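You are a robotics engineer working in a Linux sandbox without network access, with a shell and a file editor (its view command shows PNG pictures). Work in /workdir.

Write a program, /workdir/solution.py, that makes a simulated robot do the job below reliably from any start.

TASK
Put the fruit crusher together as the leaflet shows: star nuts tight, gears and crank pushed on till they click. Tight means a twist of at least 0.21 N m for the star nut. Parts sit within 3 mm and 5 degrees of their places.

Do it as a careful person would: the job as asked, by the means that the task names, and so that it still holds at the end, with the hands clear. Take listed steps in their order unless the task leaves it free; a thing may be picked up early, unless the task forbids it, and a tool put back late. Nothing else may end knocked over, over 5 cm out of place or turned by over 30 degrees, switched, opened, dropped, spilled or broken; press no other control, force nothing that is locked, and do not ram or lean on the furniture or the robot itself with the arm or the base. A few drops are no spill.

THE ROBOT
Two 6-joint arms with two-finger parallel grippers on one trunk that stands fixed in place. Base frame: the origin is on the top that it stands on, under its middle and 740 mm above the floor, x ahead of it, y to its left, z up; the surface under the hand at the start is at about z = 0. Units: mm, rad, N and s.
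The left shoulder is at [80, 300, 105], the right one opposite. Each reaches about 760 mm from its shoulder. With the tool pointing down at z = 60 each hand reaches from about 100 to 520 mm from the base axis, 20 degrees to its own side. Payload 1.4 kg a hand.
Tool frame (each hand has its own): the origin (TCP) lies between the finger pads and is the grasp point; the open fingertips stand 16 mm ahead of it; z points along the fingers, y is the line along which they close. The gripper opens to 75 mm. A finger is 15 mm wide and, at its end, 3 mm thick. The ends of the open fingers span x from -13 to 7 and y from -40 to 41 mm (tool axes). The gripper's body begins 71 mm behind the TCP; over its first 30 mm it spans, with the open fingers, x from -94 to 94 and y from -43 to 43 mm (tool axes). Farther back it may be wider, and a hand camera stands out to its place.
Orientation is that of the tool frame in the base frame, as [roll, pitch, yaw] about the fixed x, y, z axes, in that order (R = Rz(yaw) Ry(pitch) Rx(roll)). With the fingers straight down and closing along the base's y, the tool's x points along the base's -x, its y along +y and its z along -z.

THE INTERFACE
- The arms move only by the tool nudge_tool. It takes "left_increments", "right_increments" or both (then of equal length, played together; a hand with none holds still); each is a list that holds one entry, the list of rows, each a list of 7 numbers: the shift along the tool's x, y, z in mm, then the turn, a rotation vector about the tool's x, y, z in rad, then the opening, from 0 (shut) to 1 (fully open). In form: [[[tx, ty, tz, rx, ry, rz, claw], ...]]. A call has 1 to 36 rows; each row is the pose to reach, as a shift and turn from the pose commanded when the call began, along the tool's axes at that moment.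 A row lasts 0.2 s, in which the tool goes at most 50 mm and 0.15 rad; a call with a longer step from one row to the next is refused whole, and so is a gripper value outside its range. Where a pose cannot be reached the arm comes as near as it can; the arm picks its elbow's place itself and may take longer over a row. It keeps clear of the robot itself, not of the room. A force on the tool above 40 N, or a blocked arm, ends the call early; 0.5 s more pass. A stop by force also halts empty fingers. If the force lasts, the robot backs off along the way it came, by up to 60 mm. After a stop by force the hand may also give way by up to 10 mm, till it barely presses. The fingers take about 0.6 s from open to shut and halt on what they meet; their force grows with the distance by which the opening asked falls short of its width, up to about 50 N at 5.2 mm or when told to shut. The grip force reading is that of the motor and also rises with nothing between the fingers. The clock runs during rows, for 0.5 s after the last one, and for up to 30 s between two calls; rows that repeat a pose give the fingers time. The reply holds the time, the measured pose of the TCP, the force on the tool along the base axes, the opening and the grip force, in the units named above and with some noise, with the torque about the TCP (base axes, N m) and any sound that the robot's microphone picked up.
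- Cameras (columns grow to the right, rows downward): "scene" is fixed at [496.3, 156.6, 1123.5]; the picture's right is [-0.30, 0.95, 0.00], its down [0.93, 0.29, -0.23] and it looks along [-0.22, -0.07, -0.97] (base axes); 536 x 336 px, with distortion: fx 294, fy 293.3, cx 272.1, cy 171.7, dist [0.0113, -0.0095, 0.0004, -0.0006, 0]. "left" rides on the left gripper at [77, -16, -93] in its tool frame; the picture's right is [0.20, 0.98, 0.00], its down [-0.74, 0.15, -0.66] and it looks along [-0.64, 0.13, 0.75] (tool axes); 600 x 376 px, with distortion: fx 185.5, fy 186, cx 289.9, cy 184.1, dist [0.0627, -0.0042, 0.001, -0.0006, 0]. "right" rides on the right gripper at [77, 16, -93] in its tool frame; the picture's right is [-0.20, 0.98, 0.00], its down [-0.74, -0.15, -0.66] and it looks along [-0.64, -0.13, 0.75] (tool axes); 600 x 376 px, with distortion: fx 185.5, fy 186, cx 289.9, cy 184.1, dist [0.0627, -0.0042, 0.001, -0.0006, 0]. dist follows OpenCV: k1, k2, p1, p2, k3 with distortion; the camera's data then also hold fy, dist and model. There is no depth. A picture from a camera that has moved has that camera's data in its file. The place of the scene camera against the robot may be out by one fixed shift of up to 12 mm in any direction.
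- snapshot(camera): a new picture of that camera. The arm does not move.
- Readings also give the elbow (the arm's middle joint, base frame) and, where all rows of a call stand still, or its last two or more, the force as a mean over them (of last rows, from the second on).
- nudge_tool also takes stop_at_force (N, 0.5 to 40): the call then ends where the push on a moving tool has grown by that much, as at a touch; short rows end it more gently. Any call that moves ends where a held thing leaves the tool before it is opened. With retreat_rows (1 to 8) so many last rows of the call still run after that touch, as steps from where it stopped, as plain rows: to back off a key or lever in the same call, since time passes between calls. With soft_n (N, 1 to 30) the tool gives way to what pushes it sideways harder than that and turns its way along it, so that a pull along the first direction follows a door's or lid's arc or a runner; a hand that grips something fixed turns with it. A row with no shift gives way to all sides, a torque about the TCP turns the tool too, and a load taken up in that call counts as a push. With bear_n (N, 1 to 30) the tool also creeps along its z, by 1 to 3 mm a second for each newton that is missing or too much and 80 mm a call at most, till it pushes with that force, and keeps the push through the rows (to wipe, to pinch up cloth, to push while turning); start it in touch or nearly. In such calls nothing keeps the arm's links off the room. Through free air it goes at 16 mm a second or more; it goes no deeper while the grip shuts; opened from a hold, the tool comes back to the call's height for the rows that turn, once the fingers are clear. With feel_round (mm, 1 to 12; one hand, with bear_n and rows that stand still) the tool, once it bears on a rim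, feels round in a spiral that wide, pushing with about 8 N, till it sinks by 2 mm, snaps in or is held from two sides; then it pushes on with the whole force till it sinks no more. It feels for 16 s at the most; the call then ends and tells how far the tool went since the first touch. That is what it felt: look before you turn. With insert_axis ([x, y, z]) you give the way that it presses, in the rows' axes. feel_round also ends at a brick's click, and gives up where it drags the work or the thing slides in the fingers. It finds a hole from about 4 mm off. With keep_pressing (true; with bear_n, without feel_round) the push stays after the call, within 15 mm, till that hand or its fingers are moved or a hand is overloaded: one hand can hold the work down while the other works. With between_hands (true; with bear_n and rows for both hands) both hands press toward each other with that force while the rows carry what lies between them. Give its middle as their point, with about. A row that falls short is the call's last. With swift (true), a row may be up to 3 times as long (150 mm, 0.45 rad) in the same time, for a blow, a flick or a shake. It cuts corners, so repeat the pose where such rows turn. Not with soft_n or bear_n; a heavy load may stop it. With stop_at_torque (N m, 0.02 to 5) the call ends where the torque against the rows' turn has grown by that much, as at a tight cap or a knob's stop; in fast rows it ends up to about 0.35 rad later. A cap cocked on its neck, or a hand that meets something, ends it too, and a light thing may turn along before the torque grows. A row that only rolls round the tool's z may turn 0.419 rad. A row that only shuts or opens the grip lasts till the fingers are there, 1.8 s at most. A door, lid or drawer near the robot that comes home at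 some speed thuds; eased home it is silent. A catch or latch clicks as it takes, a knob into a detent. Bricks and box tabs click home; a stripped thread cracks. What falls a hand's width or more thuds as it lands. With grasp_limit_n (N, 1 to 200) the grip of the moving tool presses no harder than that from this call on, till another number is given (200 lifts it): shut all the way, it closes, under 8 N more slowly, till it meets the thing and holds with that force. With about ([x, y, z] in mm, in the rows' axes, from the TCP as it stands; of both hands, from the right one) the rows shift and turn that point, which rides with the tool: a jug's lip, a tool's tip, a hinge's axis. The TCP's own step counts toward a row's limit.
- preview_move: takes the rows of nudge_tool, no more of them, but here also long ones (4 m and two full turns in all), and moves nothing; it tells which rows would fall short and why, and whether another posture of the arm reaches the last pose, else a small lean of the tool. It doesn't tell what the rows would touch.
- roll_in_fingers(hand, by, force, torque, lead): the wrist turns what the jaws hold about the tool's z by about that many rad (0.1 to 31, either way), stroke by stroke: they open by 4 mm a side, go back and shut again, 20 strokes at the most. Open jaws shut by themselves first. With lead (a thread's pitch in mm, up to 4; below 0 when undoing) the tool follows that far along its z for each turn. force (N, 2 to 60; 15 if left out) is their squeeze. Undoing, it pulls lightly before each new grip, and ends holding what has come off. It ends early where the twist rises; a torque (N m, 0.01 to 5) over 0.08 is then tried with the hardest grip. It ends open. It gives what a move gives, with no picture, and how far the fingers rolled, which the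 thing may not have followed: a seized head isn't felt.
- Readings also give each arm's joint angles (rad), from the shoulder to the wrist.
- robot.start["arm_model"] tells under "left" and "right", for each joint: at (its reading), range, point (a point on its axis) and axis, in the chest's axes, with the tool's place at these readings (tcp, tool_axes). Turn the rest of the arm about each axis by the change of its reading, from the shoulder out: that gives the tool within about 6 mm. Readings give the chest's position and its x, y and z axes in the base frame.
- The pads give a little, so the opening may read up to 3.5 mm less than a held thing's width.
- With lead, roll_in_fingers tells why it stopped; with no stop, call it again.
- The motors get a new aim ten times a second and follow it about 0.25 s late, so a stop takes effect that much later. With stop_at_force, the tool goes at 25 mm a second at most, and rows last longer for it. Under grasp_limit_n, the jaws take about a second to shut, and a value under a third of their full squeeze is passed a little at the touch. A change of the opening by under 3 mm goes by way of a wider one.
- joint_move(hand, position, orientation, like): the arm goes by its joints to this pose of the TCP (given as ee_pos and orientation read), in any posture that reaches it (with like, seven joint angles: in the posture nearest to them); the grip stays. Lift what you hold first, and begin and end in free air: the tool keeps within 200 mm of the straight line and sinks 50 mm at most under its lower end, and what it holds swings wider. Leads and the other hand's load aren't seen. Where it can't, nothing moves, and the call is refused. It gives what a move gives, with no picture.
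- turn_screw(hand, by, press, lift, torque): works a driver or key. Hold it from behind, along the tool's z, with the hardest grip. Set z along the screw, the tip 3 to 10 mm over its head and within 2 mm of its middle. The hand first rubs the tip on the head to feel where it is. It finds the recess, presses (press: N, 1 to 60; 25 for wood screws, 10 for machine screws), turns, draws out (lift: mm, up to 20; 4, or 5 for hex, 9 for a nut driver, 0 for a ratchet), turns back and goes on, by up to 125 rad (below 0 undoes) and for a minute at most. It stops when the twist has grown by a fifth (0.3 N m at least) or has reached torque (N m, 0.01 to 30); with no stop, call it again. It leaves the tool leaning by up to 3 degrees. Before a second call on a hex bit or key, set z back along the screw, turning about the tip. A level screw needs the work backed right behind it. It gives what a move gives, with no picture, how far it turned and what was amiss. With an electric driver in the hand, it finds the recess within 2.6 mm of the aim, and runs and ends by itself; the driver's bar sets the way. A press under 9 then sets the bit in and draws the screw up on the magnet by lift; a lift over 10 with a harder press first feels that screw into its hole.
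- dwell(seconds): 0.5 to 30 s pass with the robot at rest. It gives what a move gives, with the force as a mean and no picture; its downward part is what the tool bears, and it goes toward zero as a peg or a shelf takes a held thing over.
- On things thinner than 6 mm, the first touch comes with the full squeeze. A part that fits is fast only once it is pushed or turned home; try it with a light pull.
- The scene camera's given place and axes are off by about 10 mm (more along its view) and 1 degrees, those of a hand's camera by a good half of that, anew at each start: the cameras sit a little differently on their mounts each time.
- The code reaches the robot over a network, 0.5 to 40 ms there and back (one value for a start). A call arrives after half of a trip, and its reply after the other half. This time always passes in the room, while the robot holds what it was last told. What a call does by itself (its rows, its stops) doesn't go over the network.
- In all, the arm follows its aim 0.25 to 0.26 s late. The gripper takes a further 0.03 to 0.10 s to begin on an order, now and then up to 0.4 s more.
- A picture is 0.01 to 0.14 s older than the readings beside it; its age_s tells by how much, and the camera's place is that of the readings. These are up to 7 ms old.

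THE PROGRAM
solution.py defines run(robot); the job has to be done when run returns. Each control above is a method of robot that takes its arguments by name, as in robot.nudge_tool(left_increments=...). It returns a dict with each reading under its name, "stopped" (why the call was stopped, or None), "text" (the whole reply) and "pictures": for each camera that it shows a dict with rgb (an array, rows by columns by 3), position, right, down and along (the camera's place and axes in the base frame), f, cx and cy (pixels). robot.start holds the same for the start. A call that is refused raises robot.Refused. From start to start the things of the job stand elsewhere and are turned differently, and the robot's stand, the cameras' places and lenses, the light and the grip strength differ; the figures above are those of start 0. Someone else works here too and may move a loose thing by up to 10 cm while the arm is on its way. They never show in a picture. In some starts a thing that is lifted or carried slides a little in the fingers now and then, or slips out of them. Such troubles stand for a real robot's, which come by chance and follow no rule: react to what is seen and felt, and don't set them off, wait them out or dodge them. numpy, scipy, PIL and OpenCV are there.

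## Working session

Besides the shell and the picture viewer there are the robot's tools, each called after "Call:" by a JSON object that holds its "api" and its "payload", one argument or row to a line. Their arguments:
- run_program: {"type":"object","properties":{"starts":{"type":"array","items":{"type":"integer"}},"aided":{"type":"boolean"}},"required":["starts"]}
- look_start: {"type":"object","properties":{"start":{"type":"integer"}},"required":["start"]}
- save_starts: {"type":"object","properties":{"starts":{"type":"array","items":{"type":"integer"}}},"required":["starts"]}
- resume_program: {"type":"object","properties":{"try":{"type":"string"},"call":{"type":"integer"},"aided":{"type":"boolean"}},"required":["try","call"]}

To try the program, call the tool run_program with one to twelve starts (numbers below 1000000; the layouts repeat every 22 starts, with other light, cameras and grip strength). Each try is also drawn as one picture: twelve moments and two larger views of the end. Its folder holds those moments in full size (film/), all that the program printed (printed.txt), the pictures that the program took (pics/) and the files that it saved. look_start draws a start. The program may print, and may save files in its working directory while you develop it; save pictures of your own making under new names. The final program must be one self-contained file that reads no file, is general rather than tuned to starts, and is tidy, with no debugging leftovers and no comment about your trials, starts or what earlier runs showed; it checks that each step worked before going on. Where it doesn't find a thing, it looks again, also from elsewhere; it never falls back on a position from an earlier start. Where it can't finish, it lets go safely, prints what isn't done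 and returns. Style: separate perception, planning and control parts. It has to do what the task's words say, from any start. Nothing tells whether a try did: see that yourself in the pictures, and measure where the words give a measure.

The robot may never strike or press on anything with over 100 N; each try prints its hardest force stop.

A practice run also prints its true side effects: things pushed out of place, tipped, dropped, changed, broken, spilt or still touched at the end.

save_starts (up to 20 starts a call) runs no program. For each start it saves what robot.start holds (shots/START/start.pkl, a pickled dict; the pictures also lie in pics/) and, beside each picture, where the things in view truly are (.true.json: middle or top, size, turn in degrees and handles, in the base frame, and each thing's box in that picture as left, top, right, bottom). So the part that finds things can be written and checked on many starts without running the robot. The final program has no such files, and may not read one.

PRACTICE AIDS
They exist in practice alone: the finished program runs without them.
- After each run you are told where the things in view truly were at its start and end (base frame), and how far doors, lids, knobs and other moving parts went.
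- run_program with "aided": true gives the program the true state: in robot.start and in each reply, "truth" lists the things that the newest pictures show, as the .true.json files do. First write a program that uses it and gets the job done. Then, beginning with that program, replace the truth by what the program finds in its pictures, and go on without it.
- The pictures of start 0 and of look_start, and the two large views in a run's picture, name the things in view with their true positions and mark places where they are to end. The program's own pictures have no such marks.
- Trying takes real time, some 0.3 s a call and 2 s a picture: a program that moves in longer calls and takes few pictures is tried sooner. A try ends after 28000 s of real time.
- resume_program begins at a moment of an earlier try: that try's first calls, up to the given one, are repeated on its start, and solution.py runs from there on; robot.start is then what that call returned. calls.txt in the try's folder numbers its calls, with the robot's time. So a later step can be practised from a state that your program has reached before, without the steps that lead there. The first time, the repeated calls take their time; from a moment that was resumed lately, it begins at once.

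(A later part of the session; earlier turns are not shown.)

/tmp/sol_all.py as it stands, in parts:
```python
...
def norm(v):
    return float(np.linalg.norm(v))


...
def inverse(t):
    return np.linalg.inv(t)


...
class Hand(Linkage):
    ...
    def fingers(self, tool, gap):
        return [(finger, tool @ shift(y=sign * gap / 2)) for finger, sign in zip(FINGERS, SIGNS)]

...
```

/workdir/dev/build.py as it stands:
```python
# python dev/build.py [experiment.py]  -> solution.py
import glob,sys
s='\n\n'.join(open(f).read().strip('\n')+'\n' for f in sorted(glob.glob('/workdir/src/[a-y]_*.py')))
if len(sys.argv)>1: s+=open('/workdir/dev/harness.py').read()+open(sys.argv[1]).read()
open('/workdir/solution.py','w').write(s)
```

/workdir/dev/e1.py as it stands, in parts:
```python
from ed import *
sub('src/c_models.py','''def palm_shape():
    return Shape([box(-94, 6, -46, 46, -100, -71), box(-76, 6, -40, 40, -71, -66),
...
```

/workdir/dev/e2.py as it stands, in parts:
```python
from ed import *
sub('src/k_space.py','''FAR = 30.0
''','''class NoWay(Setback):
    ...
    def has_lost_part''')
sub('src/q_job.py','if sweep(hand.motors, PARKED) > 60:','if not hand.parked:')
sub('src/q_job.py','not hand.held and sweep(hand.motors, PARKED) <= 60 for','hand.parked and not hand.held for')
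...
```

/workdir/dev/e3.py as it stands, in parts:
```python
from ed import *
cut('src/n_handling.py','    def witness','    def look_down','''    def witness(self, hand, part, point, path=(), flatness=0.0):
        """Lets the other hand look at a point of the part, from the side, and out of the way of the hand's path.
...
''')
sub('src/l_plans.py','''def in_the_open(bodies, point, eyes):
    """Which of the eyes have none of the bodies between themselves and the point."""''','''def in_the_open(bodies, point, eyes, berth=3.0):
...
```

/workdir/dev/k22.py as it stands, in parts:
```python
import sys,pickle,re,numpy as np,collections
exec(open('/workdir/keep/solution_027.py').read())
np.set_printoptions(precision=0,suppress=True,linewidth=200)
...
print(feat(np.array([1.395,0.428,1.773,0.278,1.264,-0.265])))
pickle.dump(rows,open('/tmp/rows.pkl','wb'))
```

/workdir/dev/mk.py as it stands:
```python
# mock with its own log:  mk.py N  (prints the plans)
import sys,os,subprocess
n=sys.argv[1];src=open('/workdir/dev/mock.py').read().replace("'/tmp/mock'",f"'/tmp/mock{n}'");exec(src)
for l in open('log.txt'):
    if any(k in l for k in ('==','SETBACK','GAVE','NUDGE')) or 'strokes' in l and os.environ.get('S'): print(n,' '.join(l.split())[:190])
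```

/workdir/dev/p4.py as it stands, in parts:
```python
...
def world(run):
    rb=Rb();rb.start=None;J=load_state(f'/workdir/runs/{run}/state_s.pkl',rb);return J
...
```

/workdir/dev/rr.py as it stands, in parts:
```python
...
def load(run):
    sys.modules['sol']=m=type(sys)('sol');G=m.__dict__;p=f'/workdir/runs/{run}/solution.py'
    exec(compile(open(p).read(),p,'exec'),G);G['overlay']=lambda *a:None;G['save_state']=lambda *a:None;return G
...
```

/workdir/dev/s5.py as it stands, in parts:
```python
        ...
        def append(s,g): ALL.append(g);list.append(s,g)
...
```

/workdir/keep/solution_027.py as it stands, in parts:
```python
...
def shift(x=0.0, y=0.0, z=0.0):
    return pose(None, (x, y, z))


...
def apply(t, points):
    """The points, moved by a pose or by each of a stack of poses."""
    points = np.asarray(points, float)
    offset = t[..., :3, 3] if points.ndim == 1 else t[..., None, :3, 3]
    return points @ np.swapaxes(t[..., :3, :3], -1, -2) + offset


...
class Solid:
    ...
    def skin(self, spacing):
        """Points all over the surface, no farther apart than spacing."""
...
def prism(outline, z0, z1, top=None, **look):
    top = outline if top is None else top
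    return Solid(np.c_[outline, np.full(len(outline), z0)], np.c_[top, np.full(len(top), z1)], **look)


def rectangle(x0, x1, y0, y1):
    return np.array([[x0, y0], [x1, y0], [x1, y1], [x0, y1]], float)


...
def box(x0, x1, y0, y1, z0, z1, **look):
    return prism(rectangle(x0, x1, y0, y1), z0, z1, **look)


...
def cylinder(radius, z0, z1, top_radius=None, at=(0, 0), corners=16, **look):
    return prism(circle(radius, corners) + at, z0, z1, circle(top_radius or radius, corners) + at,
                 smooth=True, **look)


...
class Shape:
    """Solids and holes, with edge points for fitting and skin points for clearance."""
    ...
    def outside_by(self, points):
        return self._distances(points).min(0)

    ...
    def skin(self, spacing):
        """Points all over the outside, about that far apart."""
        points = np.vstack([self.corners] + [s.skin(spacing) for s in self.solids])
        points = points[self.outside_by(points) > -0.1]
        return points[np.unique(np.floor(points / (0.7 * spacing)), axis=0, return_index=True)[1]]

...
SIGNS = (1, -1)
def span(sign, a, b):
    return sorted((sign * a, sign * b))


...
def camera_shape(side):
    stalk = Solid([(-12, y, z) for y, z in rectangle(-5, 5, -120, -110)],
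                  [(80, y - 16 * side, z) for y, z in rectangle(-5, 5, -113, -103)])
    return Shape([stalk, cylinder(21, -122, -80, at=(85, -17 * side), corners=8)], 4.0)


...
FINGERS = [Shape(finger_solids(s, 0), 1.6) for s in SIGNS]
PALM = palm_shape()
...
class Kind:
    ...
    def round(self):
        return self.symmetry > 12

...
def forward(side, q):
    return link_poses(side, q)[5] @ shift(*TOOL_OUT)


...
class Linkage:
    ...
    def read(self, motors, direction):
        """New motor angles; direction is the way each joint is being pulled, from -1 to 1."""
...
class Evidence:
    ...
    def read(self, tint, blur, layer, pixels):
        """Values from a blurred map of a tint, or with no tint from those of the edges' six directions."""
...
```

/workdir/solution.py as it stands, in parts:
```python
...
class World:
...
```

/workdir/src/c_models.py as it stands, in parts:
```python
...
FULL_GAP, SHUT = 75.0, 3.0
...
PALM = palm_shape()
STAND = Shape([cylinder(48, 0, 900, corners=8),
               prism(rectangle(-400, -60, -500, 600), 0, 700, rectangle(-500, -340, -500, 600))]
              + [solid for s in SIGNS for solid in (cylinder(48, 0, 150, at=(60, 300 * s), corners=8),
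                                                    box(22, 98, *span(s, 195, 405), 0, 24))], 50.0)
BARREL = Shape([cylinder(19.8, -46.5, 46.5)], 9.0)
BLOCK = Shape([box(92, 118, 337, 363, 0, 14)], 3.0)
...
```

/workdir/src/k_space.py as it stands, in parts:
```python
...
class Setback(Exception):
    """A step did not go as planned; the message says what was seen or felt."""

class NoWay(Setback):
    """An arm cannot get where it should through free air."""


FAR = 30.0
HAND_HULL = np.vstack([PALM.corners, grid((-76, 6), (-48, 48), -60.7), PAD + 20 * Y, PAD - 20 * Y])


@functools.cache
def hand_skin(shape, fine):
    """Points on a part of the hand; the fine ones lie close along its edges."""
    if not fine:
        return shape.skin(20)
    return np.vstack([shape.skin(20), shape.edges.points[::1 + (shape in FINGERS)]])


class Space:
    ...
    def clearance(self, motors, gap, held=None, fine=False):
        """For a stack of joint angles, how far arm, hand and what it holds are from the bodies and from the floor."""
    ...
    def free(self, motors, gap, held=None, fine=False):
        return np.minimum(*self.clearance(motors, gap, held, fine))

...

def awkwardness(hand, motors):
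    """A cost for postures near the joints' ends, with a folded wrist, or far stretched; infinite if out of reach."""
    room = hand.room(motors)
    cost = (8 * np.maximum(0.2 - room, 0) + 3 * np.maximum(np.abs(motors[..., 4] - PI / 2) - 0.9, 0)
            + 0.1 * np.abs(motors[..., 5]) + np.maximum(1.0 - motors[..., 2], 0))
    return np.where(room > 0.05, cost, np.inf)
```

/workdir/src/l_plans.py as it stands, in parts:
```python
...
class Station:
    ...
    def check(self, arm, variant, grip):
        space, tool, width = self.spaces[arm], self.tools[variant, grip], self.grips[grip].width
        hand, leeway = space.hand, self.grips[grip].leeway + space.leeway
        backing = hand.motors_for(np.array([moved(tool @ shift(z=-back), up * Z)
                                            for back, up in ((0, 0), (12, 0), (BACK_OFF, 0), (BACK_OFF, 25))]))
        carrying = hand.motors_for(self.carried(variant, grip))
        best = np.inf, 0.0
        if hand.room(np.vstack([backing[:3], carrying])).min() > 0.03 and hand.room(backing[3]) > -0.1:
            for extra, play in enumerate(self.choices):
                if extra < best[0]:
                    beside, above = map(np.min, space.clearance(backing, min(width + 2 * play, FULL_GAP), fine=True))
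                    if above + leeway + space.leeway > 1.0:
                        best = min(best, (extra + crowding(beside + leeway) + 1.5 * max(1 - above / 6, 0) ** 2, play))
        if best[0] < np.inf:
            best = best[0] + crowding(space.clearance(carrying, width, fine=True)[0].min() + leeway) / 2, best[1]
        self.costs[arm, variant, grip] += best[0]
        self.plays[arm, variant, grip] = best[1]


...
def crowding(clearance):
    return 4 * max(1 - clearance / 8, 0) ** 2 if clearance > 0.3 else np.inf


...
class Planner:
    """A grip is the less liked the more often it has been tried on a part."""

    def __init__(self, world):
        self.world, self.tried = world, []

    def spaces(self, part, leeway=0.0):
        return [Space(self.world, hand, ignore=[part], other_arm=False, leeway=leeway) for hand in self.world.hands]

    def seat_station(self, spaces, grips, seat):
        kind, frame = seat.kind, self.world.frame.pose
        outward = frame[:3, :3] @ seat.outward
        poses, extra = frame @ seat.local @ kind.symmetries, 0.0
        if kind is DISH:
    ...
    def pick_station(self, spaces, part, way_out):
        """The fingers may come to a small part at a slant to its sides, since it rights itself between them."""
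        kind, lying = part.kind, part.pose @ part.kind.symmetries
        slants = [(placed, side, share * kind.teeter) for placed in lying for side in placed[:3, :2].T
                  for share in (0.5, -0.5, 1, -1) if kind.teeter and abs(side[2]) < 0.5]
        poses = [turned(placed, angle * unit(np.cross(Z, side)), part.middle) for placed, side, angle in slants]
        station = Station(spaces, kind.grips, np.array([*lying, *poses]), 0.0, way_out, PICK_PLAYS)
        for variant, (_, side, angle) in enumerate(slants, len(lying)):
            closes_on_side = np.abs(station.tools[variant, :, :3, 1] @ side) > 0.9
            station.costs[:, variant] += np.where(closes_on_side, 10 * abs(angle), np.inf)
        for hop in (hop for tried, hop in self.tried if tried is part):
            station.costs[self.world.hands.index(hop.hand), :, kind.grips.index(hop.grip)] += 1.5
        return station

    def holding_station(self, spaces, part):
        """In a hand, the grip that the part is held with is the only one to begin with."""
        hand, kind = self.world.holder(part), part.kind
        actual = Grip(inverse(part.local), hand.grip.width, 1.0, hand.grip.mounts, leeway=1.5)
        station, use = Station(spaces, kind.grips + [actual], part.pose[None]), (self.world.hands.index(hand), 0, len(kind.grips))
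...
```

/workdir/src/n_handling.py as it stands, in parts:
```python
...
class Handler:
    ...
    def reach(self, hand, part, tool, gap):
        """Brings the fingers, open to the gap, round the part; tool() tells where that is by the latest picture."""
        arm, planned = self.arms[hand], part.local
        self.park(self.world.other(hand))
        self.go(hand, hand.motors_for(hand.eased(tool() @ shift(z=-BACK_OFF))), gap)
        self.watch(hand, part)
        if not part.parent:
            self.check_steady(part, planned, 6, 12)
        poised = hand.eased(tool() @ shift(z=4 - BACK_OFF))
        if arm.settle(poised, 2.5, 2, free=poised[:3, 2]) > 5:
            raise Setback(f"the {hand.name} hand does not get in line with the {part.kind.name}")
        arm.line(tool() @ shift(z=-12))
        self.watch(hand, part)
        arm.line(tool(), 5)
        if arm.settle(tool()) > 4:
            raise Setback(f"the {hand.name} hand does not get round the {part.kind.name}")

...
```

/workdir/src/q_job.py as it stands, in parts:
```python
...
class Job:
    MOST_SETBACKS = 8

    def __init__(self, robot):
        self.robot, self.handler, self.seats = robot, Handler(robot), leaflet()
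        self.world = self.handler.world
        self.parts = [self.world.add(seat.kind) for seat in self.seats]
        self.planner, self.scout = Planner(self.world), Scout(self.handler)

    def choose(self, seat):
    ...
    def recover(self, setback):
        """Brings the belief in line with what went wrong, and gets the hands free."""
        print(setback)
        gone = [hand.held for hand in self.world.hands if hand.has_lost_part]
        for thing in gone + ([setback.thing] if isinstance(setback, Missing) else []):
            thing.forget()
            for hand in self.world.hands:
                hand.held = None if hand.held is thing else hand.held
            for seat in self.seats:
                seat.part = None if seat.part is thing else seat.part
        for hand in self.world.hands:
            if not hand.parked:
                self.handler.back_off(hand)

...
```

```bash
cd /workdir/dev; export OMP_NUM_THREADS=1 OPENBLAS_NUM_THREADS=1; cat > k23.py <<'EOF'
import sys,pickle,re,numpy as np,collections
exec(open('/workdir/keep/solution_027.py').read())
np.set_printoptions(precision=0,suppress=True,linewidth=200)
rows=pickle.load(open('/tmp/rows.pkl','rb'))
S={'pole':Shape([cylinder(48,0,900,corners=8)],50.),'back':Shape([prism(rectangle(-400,-60,-500,600),0,700,rectangle(-500,-340,-500,600))],50.)}
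for s,n in ((1,'L'),(-1,'R')):
    S['base'+n]=Shape([cylinder(48,0,150,at=(60,300*s),corners=8)],50.);S['plate'+n]=Shape([box(22,98,*span(s,195,405),0,24)],50.)
fing=np.vstack([apply(shift(y=sg*20),f.skin(6)) for f,sg in zip(FINGERS,SIGNS)])
P={'fing':fing,'palm':PALM.skin(10),'cam':camera_shape(-1).skin(10)}
def near(q):
    T=forward(-1,q);o=[]
    for pn,p in P.items():
        w=apply(T,p)
        for sn,s in S.items():
            d=s.outside_by(w);o.append((round(float(d.min())),pn,sn,w[d.argmin()].round().tolist()))
    return sorted(o)[:2],T[:3,3]
R=[(near(q),w,s) for q,w,s in rows if w!='arm']
print('BODY')
for (o,t),w,s in sorted([r for r in R if r[1]=='body'],key=lambda r:(r[0][0][0][2],-r[0][0][0][0])): print(*o[0],'|',*o[1][:3],'tcp',t,s)
for sn in ('plateL','plateR','baseR','baseL'):
    print('OK',sn)
    for (o,t),w,s in sorted([r for r in R if r[1]=='' and r[0][0][0][2]==sn],key=lambda r:r[0][0][0][0])[:7]: print(*o[0],'|',*o[1][:3],'tcp',t)
print(near(np.array([1.395,0.428,1.773,0.278,1.264,-0.265])))
EOF
python k23.py | cut -c1-110
```

```text
BODY
30 palm baseR [70.0, -222.0, 95.0] | 31 palm plateR tcp [ 208. -192.   64.] 4.0
19 cam baseR [45.0, -238.0, 169.0] | 29 fing plateR tcp [  37. -192.   74.] 24.0
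18 palm baseR [70.0, -235.0, 91.0] | 21 fing baseR tcp [ 213. -219.   76.] 6.0
16 fing baseR [122.0, -287.0, 88.0] | 25 palm baseR tcp [ 123. -262.  102.] 5.0
16 fing baseR [60.0, -232.0, 91.0] | 19 fing plateR tcp [   8. -197.   65.] 50.0
15 cam baseR [107.0, -255.0, 163.0] | 15 palm plateR tcp [ 149. -238.   62.] 22.0
14 fing baseR [81.0, -243.0, 55.0] | 17 fing plateR tcp [  89. -217.   63.] 26.0
12 fing baseR [108.0, -262.0, 69.0] | 22 cam baseR tcp [ 104. -237.   74.] 30.0
11 fing baseR [98.0, -254.0, 73.0] | 15 palm baseR tcp [ 112. -260.   94.] 4.0
9 fing baseR [74.0, -246.0, 73.0] | 21 fing plateR tcp [  89. -222.   71.] 10.0
8 cam baseR [108.0, -289.0, 158.0] | 38 fing baseR tcp [ 173. -284.   60.] 3.0
7 cam baseR [84.0, -265.0, 157.0] | 37 palm baseR tcp [  -2. -223.   90.] 17.0
6 cam baseR [74.0, -251.0, 156.0] | 31 fing baseR tcp [ 164. -270.   83.] 33.0
6 cam baseR [107.0, -316.0, 156.0] | 30 fing baseR tcp [ 168. -336.   51.] 9.0
6 cam baseR [103.0, -324.0, 156.0] | 45 fing baseR tcp [ 203. -363.  111.] 47.0
5 cam baseR [65.0, -272.0, 155.0] | 34 fing plateR tcp [ 117. -193.   76.] 11.0
5 fing baseR [115.0, -299.0, 120.0] | 7 palm baseR tcp [ 142. -302.   38.] 10.0
5 cam baseR [65.0, -247.0, 109.0] | 18 palm pole tcp [  62. -134.   37.] 8.0
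-1 cam baseR [82.0, -260.0, 129.0] | 55 fing pole tcp [  77. -100.  101.] 8.0
-2 cam baseR [19.0, -283.0, 146.0] | 7 fing back tcp [ -73. -201.  111.] 14.0
-6 cam baseR [88.0, -283.0, 144.0] | 29 palm baseR tcp [  15. -199.  107.] 34.0
-7 fing baseR [63.0, -258.0, 133.0] | -5 palm baseR tcp [  40. -191.   85.] 23.0
-9 cam baseR [63.0, -262.0, 83.0] | 13 palm pole tcp [  -2. -122.   35.] 36.0
-10 cam baseR [97.0, -296.0, 139.0] | 63 fing plateR tcp [ 206. -273.   68.] 24.0
-13 fing baseR [79.0, -272.0, 80.0] | -1 palm baseR tcp [  57. -254.   83.] 34.0
-15 fing baseR [61.0, -267.0, 132.0] | -8 palm baseR tcp [  28. -240.   73.] 37.0
22 fing plateL [120.0, 221.0, 35.0] | 26 fing baseL tcp [105. 213.  54.] 26.0
3 fing plateL [96.0, 196.0, 27.0] | 42 palm plateL tcp [ 95. 171.  34.] 4.0
-2 cam plateL [88.0, 211.0, 22.0] | 21 cam baseL tcp [205. 219.  74.] 23.0
18 fing plateR [4.0, -196.0, 40.0] | 28 palm pole tcp [  16. -205.   59.] 40.0
14 fing plateR [103.0, -209.0, 38.0] | 19 cam baseR tcp [ 124. -223.   44.] 7.0
11 palm plateR [66.0, -184.0, 33.0] | 23 fing back tcp [ -41. -173.   65.] 36.0
10 fing plateR [100.0, -232.0, 34.0] | 19 fing baseR tcp [ 109. -211.   45.] 29.0
10 fing plateR [36.0, -187.0, 34.0] | 13 cam baseR tcp [  54. -199.   51.] 33.0
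9 fing plateR [107.0, -238.0, 33.0] | 21 palm plateR tcp [ 145. -246.   20.] 17.0
5 fing plateR [103.0, -261.0, 29.0] | 8 fing baseR tcp [ 130. -251.   28.] 35.0
5 fing plateR [45.0, -192.0, 29.0] | 34 palm plateR tcp [  36. -175.   49.] 19.0
4 fing plateR [74.0, -191.0, 22.0] | 25 fing baseR tcp [  81. -202.   45.] 35.0
2 fing plateR [85.0, -193.0, 24.0] | 47 palm plateR tcp [  76. -171.   32.] 3.0
-2 fing plateR [24.0, -197.0, 13.0] | 17 palm pole tcp [  10. -177.   26.] 11.0
23 palm pole [39.0, -59.0, 96.0] | 28 fing plateR tcp [  88. -168.   54.] 8.0
8 cam pole [49.0, 24.0, 110.0] | 17 fing plateL tcp [ 14. 110.  30.] 20.0
-16 fing pole [23.0, -23.0, 77.0] | 9 palm pole tcp [ 34. -49.  79.] 22.0
-17 cam pole [21.0, -23.0, 76.0] | 3 fing plateR tcp [  64. -167.   14.] 6.0
-18 palm pole [6.0, -27.0, 135.0] | 0 fing pole tcp [  19. -141.   46.] 39.0
-23 fing pole [23.0, -4.0, 43.0] | -13 palm pole tcp [ 47. -19.  47.] 28.0
-26 fing pole [1.0, -22.0, 141.0] | -8 palm pole tcp [ -7. -47. 150.] 23.0
-27 palm pole [14.0, -15.0, 101.0] | -1 fing pole tcp [138. -15.  74.] 12.0
-33 fing pole [13.0, 3.0, 69.0] | 3 cam pole tcp [ 30. -16.  68.] 30.0
-42 fing pole [0.0, -4.0, 135.0] | -6 palm pole tcp [  9. -30. 130.] 24.0
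-43 palm pole [3.0, 2.0, 283.0] | -36 fing pole tcp [  7.   6. 193.] 11.0
-44 palm pole [1.0, 1.0, 161.0] | -39 fing pole tcp [-11. -94.  89.] 22.0
-46 palm pole [-0.0, 0.0, 294.0] | -45 fing pole tcp [-12.  16. 207.] 10.0
OK plateL
10 cam plateL [108.0, 187.0, 33.0] | 49 cam baseL tcp [223. 210.  85.]
12 fing plateL [110.0, 186.0, 27.0] | 38 palm baseL tcp [ 95. 161.  36.]
19 cam plateL [117.0, 369.0, 39.0] | 23 palm baseL tcp [247. 405. 120.]
25 cam plateL [117.0, 170.0, 49.0] | 80 cam baseL tcp [240. 197.  97.]
27 fing plateL [125.0, 187.0, 48.0] | 62 palm plateL tcp [126. 162.  51.]
27 fing plateL [122.0, 204.0, 51.0] | 43 cam baseL tcp [110. 196.  76.]
28 fing plateL [125.0, 167.0, 34.0] | 58 palm baseL tcp [120. 155.  55.]
OK plateR
3 cam plateR [26.0, -192.0, 26.0] | 17 fing baseR tcp [ 156. -217.   42.]
6 cam plateR [65.0, -190.0, 30.0] | 48 palm plateR tcp [ 181. -253.   38.]
10 fing plateR [107.0, -195.0, 34.0] | 35 fing baseR tcp [ 135. -186.   35.]
15 fing plateR [113.0, -186.0, 38.0] | 18 cam baseR tcp [ 144. -198.   54.]
19 fing plateR [117.0, -215.0, 41.0] | 38 fing baseR tcp [ 148. -213.   42.]
19 fing plateR [115.0, -185.0, 43.0] | 48 palm plateR tcp [ 161. -207.   24.]
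19 fing plateR [51.0, -176.0, 41.0] | 29 cam baseR tcp [  44. -162.   64.]
OK baseR
0 cam baseR [22.0, -270.0, 143.0] | 22 palm pole tcp [  34. -160.   49.]
3 cam baseR [102.0, -274.0, 153.0] | 47 palm pole tcp [  43. -169.  108.]
4 cam baseR [64.0, -247.0, 150.0] | 58 fing plateR tcp [ 103. -112.   78.]
5 cam baseR [62.0, -246.0, 152.0] | 27 fing pole tcp [ 81. -91. 104.]
6 cam baseR [111.0, -305.0, 156.0] | 76 palm baseR tcp [ 227. -325.  106.]
7 cam baseR [101.0, -259.0, 139.0] | 38 fing plateR tcp [ 162. -165.   40.]
9 cam baseR [67.0, -243.0, 155.0] | 76 palm baseR tcp [ 103. -120.  153.]
OK baseL
-6 cam baseL [84.0, 267.0, 134.0] | 45 fing baseL tcp [180. 315.  73.]
-2 fing baseL [92.0, 265.0, 145.0] | 51 palm baseL tcp [ 84. 238. 144.]
-1 cam baseL [60.0, 251.0, 96.0] | 23 cam plateL tcp [190. 214.  23.]
1 fing baseL [62.0, 250.0, 95.0] | 36 fing plateL tcp [ 72. 224.  88.]
1 fing baseL [100.0, 275.0, 144.0] | 50 palm baseL tcp [118. 258. 130.]
4 fing baseL [87.0, 257.0, 153.0] | 50 palm baseL tcp [104. 234. 151.]
7 palm baseL [114.0, 292.0, 152.0] | 27 fing baseL tcp [239. 293. 163.]
([(12, 'fing', 'plateL', [82.0, 183.0, 33.0]), (46, 'palm', 'baseL', [78.0, 208.0, 143.0])], array([104., 174.
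```

```bash
cd /workdir/runs/027_start66; python - <<'EOF'
import cv2,glob,numpy as np,json
fs=[]
for f in sorted(glob.glob('pics/*left.png')):
    j=json.load(open(f[:-3]+'json')); p=np.array(j['position'])
    if np.linalg.norm(p-[211,461,12])<175 and int(f[5:8])>250: fs.append(f); print(f,p,np.round(j['along'],2))
ims=[]
for f in fs[:12]:
    im=cv2.imread(f); im=((im/255.)**.6*255).astype(np.uint8)
    im=im[70:290,160:440]; im=cv2.resize(im,None,fx=1.25,fy=1.25,interpolation=cv2.INTER_CUBIC)
    cv2.putText(im,f[5:-4],(3,14),0,.5,(0,255,255),1); ims.append(im)
while len(ims)%4: ims.append(ims[0]*0)
cv2.imwrite('/workdir/dev/o21.png',np.vstack([np.hstack(ims[i:i+4]) for i in range(0,len(ims),4)]))
EOF
```

```text
pics/434_left.png [260.4 362.5 124.8] [-0.4   0.72 -0.57]
pics/436_left.png [259.9 370.9 104.6] [-0.4   0.72 -0.57]
pics/447_left.png [260.7 362.6 126.4] [-0.39  0.72 -0.57]
pics/449_left.png [259.6 367.9 102. ] [-0.4   0.72 -0.57]
pics/459_left.png [174.2 519.5 159.9] [ 0.3  -0.49 -0.82]
pics/461_left.png [174.  524.  136.7] [ 0.29 -0.49 -0.82]
pics/471_left.png [174.  519.1 159.6] [ 0.29 -0.49 -0.82]
pics/473_left.png [171.5 523.  134.6] [ 0.29 -0.49 -0.82]
pics/482_left.png [170.6 395.1 161.7] [ 0.31  0.55 -0.78]
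pics/484_left.png [170.5 394.7 137.6] [ 0.3   0.55 -0.78]
pics/493_left.png [171.8 393.9 156.5] [ 0.32  0.55 -0.77]
pics/632_left.png [226.5 382.6 126.2] [ 0.75  0.47 -0.46]
pics/636_left.png [235.7 386.  105. ] [ 0.76  0.46 -0.46]
pics/644_left.png [240.4 386.5 124.9] [ 0.76  0.46 -0.45]
```

View /workdir/dev/o21.png

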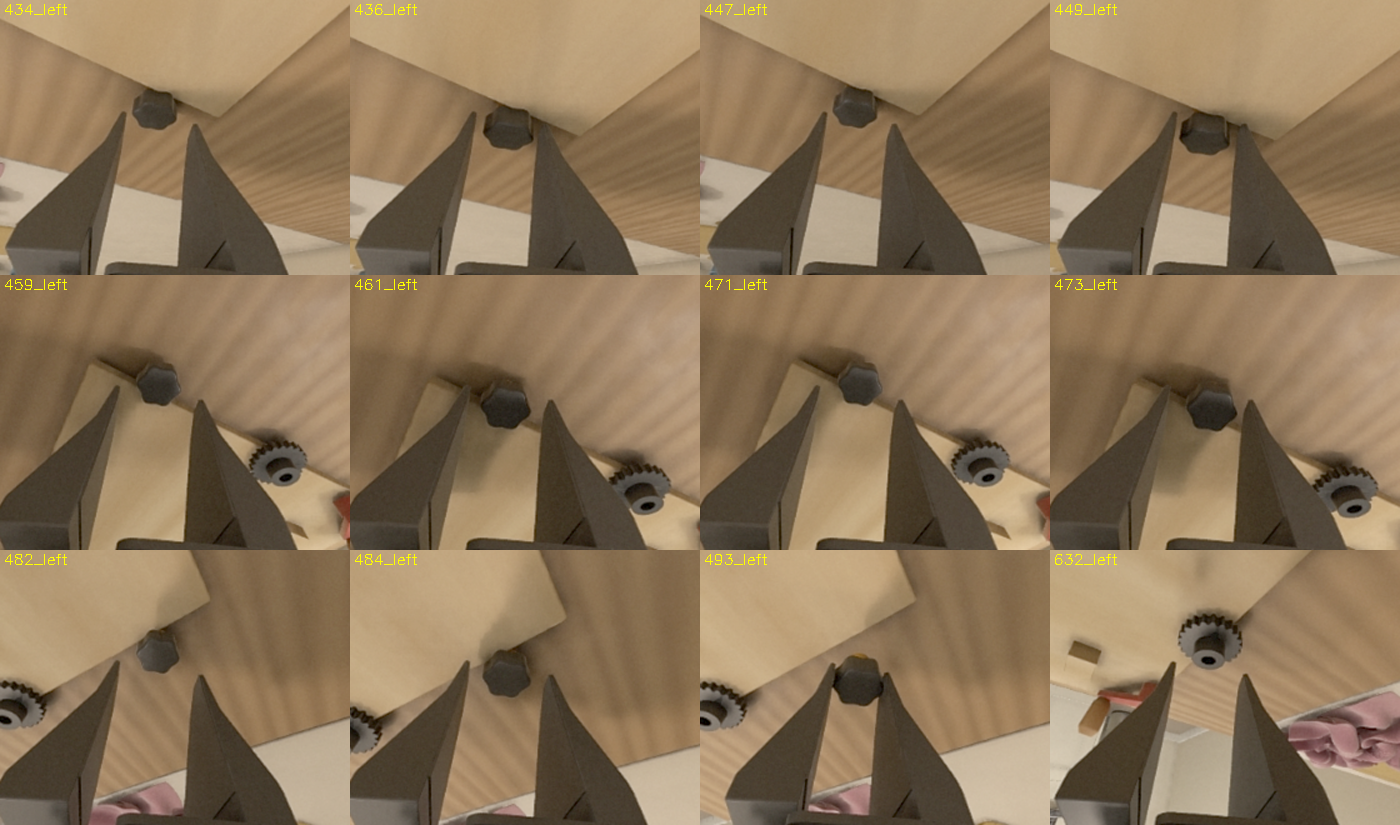

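Call:
{"api": "save_starts", "payload": {
  "starts": [20,21]
}}

```text
shots/20: start.pkl, pics/000_scene.true.json, pics/000_right.true.json, pics/000_left.true.json
shots/21: start.pkl, pics/000_scene.true.json, pics/000_right.true.json, pics/000_left.true.json
```

```bash
cd /workdir/dev; export OMP_NUM_THREADS=1 OPENBLAS_NUM_THREADS=1
python - <<'EOF'
def sub(f,old,new):
    p='/workdir/src/'+f; s=open(p).read(); assert s.count(old)==1,(f,old); open(p,'w').write(s.replace(old,new))
sub('c_models.py','''STAND = Shape([cylinder(48, 0, 900, corners=8),
               prism(rectangle(-400, -60, -500, 600), 0, 700, rectangle(-500, -340, -500, 600))]
              + [solid for s in SIGNS for solid in (cylinder(48, 0, 150, at=(60, 300 * s), corners=8),
                                                    box(22, 98, *span(s, 195, 405), 0, 24))], 50.0)
''','''FEET = Shape([solid for s in SIGNS for solid in (cylinder(48, 0, 150, at=(60, 300 * s), corners=8),
                                                 box(22, 98, *span(s, 195, 405), 0, 24))], 50.0)
STAND = Shape([cylinder(48, 0, 900, corners=8),
               prism(rectangle(-400, -60, -500, 600), 0, 700, rectangle(-500, -340, -500, 600)), *FEET.solids], 50.0)
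''')
sub('k_space.py','''class NoWay(Setback):
    """An arm cannot get where it should through free air."""

''','''class NoWay(Setback):
    """An arm cannot get where it should through free air."""


class Blocked(Setback):
    """Something keeps a hand from a pose that seemed to be free."""

    def __init__(self, hand, tool, message):
        super().__init__(f"the {hand.name} hand {message}")
        self.hand, self.tool = hand, tool

''')
sub('k_space.py','''def awkwardness(hand, motors):''','''def foot_cost(hand, motors, gap):
    """The robot halts a hand that, by its readings, comes within a centimetre or so of an arm's foot."""
    tool = forward(hand.side, motors)
    skin = np.vstack([apply(placed, hand_skin(shape, False)) for shape, placed in hand.fingers(tool, gap) + [(PALM, tool)]])
    return np.clip(20 - FEET.outside_by(skin).min(), 0, 8)


def awkwardness(hand, motors):''')
sub('l_plans.py','''                    beside, above = map(np.min, space.clearance(backing, min(width + 2 * play, FULL_GAP), fine=True))
                    if above + leeway + space.leeway > 1.0:
                        best = min(best, (extra + crowding(beside + leeway) + 1.5 * max(1 - above / 6, 0) ** 2, play))
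''','''                    gap = min(width + 2 * play, FULL_GAP)
                    beside, above = map(np.min, space.clearance(backing, gap, fine=True))
                    if above + leeway + space.leeway > 1.0:
                        cost = crowding(beside + leeway) + 1.5 * max(1 - above / 6, 0) ** 2 + foot_cost(hand, backing[0], gap)
                        best = min(best, (extra + cost, play))
''')
sub('l_plans.py','''    """A grip is the less liked the more often it has been tried on a part."""

    def __init__(self, world):
        self.world, self.tried = world, []
''','''    """A grip is the less liked the more often it has been tried on a part, and the more it is like one that was blocked."""

    def __init__(self, world):
        self.world, self.tried, self.blocks = world, [], []
''')
sub('l_plans.py','''kind.grips.index(hop.grip)] += 1.5
''','''kind.grips.index(hop.grip)] += 1.5
        for block in self.blocks:
            relative = inverse(block.tool) @ station.tools
            likeness = 1.5 * (np.abs(relative[..., 1, 1]) > 0.9) + 1.0 * (relative[..., 2, 2] > 0.95)
            nearby = np.linalg.norm(relative[..., :3, 3], axis=-1) < 25
            station.costs[self.world.hands.index(block.hand)] += likeness * nearby
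''')
sub('n_handling.py','''            raise Setback(f"the {hand.name} hand does not get in line with the {part.kind.name}")''','''            raise Blocked(hand, tool(), f"does not get in line with the {part.kind.name}")''')
sub('n_handling.py','''            raise Setback(f"the {hand.name} hand does not get round the {part.kind.name}")''','''            raise Blocked(hand, tool(), f"does not get round the {part.kind.name}")''')
sub('q_job.py','''        print(setback)
''','''        print(setback)
        if isinstance(setback, Blocked):
            self.planner.blocks.append(setback)
''')
sub('q_job.py','MOST_SETBACKS = 8','MOST_SETBACKS = 12')
EOF
grep -n "self.solids\|def outside_by" -A3 ../src/b_solids.py | head -50; grep -n "def skin" -A14 ../src/b_solids.py
python build.py xmock.py && ./par.sh mk.py 21 7 | cut -c1-170 | grep -v NUDGE | grep -v "bearing\|roller\|dish\|hopper"
```

```text
123:        self.solids, self.spacing, self.holes = solids, spacing, holes
124-        self.corners = np.vstack([s.corners for s in solids])
125-        self.low, self.high = self.corners.min(0), self.corners.max(0)
126-        self.middle = (self.low + self.high) / 2
--
137:    def outside_by(self, points):
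138-        return self._distances(points).min(0)
139-
140-    @functools.cached_property
--
143:        edges = Edges.joined([Edges.of_solid(s, self.spacing) for s in self.solids])
144-        first, across = edges.normals[:, 0], np.cross(edges.directions, edges.normals[:, 0])
145-        filled = sum(self.outside_by(edges.points + 0.2 * (math.cos(a) * first + math.sin(a) * across)) < 1e-3
146-                     for a in (np.arange(16) + 0.5) * PI / 8)
--
154:        points = np.vstack([self.corners] + [s.skin(spacing) for s in self.solids])
155-        points = points[self.outside_by(points) > -0.1]
156-        return points[np.unique(np.floor(points / (0.7 * spacing)), axis=0, return_index=True)[1]]
157-
--
161:        return Shape([s for s in self.solids if s.tint in (None, tint)], self.spacing)
162-
163-    def hides(self, eye, points, margin):
164-        """Which points lie behind the shape, grown by margin, as seen from the eye."""
27:    def skin(self, spacing):
28-        """Points all over the surface, no farther apart than spacing."""
29-        def patch(p, q, r, s):
30-            u = np.linspace(0, 1, int(max(norm(q - p), norm(s - r)) / spacing) + 2)[:, None, None]
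31-            v = np.linspace(0, 1, int(max(norm(r - p), norm(s - q)) / spacing) + 2)[:, None]
32-            return ((p + u * (q - p)) * (1 - v) + (r + u * (s - r)) * v).reshape(-1, 3)
33-
34-        a, b = self.first, self.second
35-        sides = [patch(a[i - 1], a[i], b[i - 1], b[i]) for i in range(len(a))]
36-        caps = [patch(c[i], c[i + 1], c[-1 - i], c[-2 - i]) for c in (a, b) for i in range((len(a) - 1) // 2)]
37-        return np.vstack(sides + caps)
38-
39-
40-def prism(outline, z0, z1, top=None, **look):
41-    top = outline if top is None else top
--
152:    def skin(self, spacing):
153-        """Points all over the outside, about that far apart."""
154-        points = np.vstack([self.corners] + [s.skin(spacing) for s in self.solids])
155-        points = points[self.outside_by(points) > -0.1]
156-        return points[np.unique(np.floor(points / (0.7 * spacing)), axis=0, return_index=True)[1]]
157-
158-    @functools.cache
159-    def blending_with(self, tint):
160-        """The shape without those of its solids against which this tint stands out."""
161-        return Shape([s for s in self.solids if s.tint in (None, tint)], self.spacing)
162-
163-    def hides(self, eye, points, margin):
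164-        """Which points lie behind the shape, grown by margin, as seen from the eye."""
165-        rays = points - eye
166-        along = np.clip(rays @ (self.middle - eye) / (rays * rays).sum(1), 0, 1)
The fruit crusher is put together.
clock 980 cpu 87 {'calls': 488, 'pics': 119}
21 347.6 == star nut left lies [197. 410. 12.] grip [ 0. 0.5 -0.9] [ 0. -5.8 31.5] final [193.5 -34.4 149.8] [ 0.1 -0.5 -0.9] 6.7 cpu54
21 363.0 == star nut left held [196.9 409.9 41.6] grip [-0. 0.5 -0.9] [ 0. -5.8 31.6] final [193.5 -34.4 149.9] [ 0.1 -0.5 -0.9] 4.3 cpu55
21 544.4 == star nut right lies [116. 178. 12.] grip [ 0. -0.6 -0.8] [ 0. 7.6 19.2] rest [196.2 166.2 31.2] [ 0.3 0.5 -0.8] 10.4 cpu67
21 553.8 == star nut right held [116. 178. 40.9] grip [ 0. -0.6 -0.8] [-0. 7.4 20.2] rest [196.3 166.4 32.2] [ 0.3 0.5 -0.8] 10.7 cpu73
21 566.2 == star nut right lies [200. 172.9 23.5] grip [ 0. -0.3 -1. ] [ 0. 5.2 21.3] final [379.8 -40. 139.6] [ 0.3 -0. -1. ] 6.0 cpu77
21 573.9 == star nut right held [200. 172.9 53.3] grip [ 0. -0.3 -1. ] [ 0. 5.2 21.3] final [379.8 -40. 139.6] [ 0.3 0. -1. ] 5.6 cpu77
21 766.2 == white gear left lies [471. 311. 22.] grip [ 0. 0.5 -0.9] [ 0. -6.5 26.3] final [308.8 54.3 100.2] [ 0.3 -0.9 -0.4] 8.1 cpu79
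21 778.9 == white gear left held [470.9 310.9 51.4] grip [-0. 0.5 -0.9] [ 0. -6.6 26.1] final [308.7 54.1 100.3] [ 0.2 -0.9 -0.4] 7.6 cpu79
21 813.8 == black gear right lies [ 504. -118. 18.] grip [ 0. 0.7 -0.7] [ 0. -7.1 24.9] rest [395. 210.5 36.9] [ 0.5 0.5 -0.7] 14.2 cpu80
21 830.0 == black gear right held [ 504.2 -118.9 47.2] grip [ 0. 0.7 -0.7] [-0. -7. 25.] rest [395.1 210.6 37. ] [ 0.5 0.5 -0.7] 13.7 cpu82
21 841.2 == black gear left lies [400. 215.5 22. ] grip [ 0. 0.4 -0.9] [ 0. -3.3 25.5] final [268. 53.5 97.9] [ 0. -0.9 -0.4] 8.8 cpu83
21 858.9 == black gear left held [399.9 215.5 51.5] grip [-0. 0.4 -0.9] [ 0. -3.3 25.6] final [268. 53.6 97.9] [-0. -0.9 -0.4] 8.3 cpu84
21 893.9 == crank left lies [507. 139. 26.] grip [ 0. 0.6 -0.8] [ 57.6 -11. 42.9] rest [411. 127.6 42.1] [ 0.6 -0.1 -0.8] 12.5 cpu85
21 912.8 == crank left held [507.1 139.3 55.7] grip [-0. 0.6 -0.8] [ 57.6 -10.9 42.9] rest [411.1 127.5 42.1] [ 0.6 -0.1 -0.8] 11.5 cpu87
21 922.8 == crank left lies [436.4 149.5 37.8] grip [ 0.4 0. -0.9] [-6.3 0. 23. ] final [308.9 71. 100. ] [ 0.2 -0.9 -0.3] 7.1 cpu88
21 933.5 == crank left held [436.3 149.5 67.2] grip [ 0.4 0. -0.9] [-6.3 0. 23. ] final [308.9 71. 100. ] [ 0.2 -0.9 -0.3] 7.3 cpu88
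The fruit crusher is put together.
clock 985 cpu 77 {'calls': 462, 'pics': 109}
7 358.5 == star nut left lies [373. 275. 24.] grip [ 0. 0.1 -1. ] [ 0. 3.3 23. ] final [198.3 10. 141.3] [ 0.1 -0. -1. ] 3.7 cpu55
7 373.2 == star nut left held [372.9 275. 53.5] grip [ 0. 0.1 -1. ] [-0. 3.3 23. ] final [198.3 10. 141.3] [ 0.1 -0. -1. ] 4.6 cpu55
7 550.6 == star nut left lies [432. 436. 24.] grip [ 0. -0.5 -0.9] [ 0. 5.8 31.5] final [385. 15.8 149.8] [ 0. -0.5 -0.9] 8.9 cpu68
7 564.0 == star nut left held [431.7 436.4 53.4] grip [ 0. -0.5 -0.9] [ 0. 5.8 31.4] final [385. 15.8 149.7] [ 0. -0.5 -0.9] 8.2 cpu69
7 826.8 == white gear left lies [138. 217. 10.] grip [ 0. 0.4 -0.9] [ 0. -3.3 25.5] final [311.1 103.5 97.8] [ 0.1 -0.9 -0.4] 8.6 cpu72
7 838.8 == white gear left held [137.8 217.1 39.7] grip [-0. 0.4 -0.9] [ 0. -3.3 25.6] final [311.1 103.6 97.8] [ 0.1 -0.9 -0.4] 8.7 cpu72
7 874.7 == black gear left lies [493. -67. 22.] grip [ 0. 0.6 -0.8] [ 0. -7.1 25.9] final [268. 103.9 101.7] [ 0. -0.8 -0.6] 8.6 cpu74
7 890.4 == black gear left held [493.1 -67.1 52.1] grip [ 0. 0.6 -0.8] [ 0. -7.1 25.8] final [268. 103.8 101.7] [ 0. -0.8 -0.6] 7.2 cpu76
7 928.4 == crank left lies [434. 294. 38.] grip [ 0.4 0. -0.9] [-6.3 0. 23. ] final [310.4 121. 100.7] [ 0.1 -0.9 -0.4] 6.6 cpu78
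7 942.4 == crank left held [433.9 294. 67.5] grip [ 0.4 -0. -0.9] [-6.3 -0. 23.1] final [312. 121.1 100.9] [ 0. -0.9 -0.4] 6.5 cpu78
```

```bash
cd /workdir/dev; export OMP_NUM_THREADS=1 OPENBLAS_NUM_THREADS=1; python build.py; python -c "
import importlib.util as u,sys
s=u.spec_from_file_location('solution','/workdir/solution.py');m=u.module_from_spec(s);sys.modules['solution']=m;s.loader.exec_module(m);print('ok',m.run)
h=m.World().hands[1]
print(m.foot_cost(h,m.np.array([1.395,0.428,1.773,0.278,1.264,-0.265]),42), m.foot_cost(h,m.PARKED,42))"
grep -c "harness" /workdir/solution.py; rm -rf /workdir/keep/src_030; cp -r /workdir/src /workdir/keep/src_030; cp /workdir/solution.py /workdir/keep/solution_030.py; diff /workdir/keep/solution_027.py /workdir/solution.py | grep -c '^[<>]'
```

```text
ok <function run at 0x7f811280ae80>
7.38179 0.0
0
44
```

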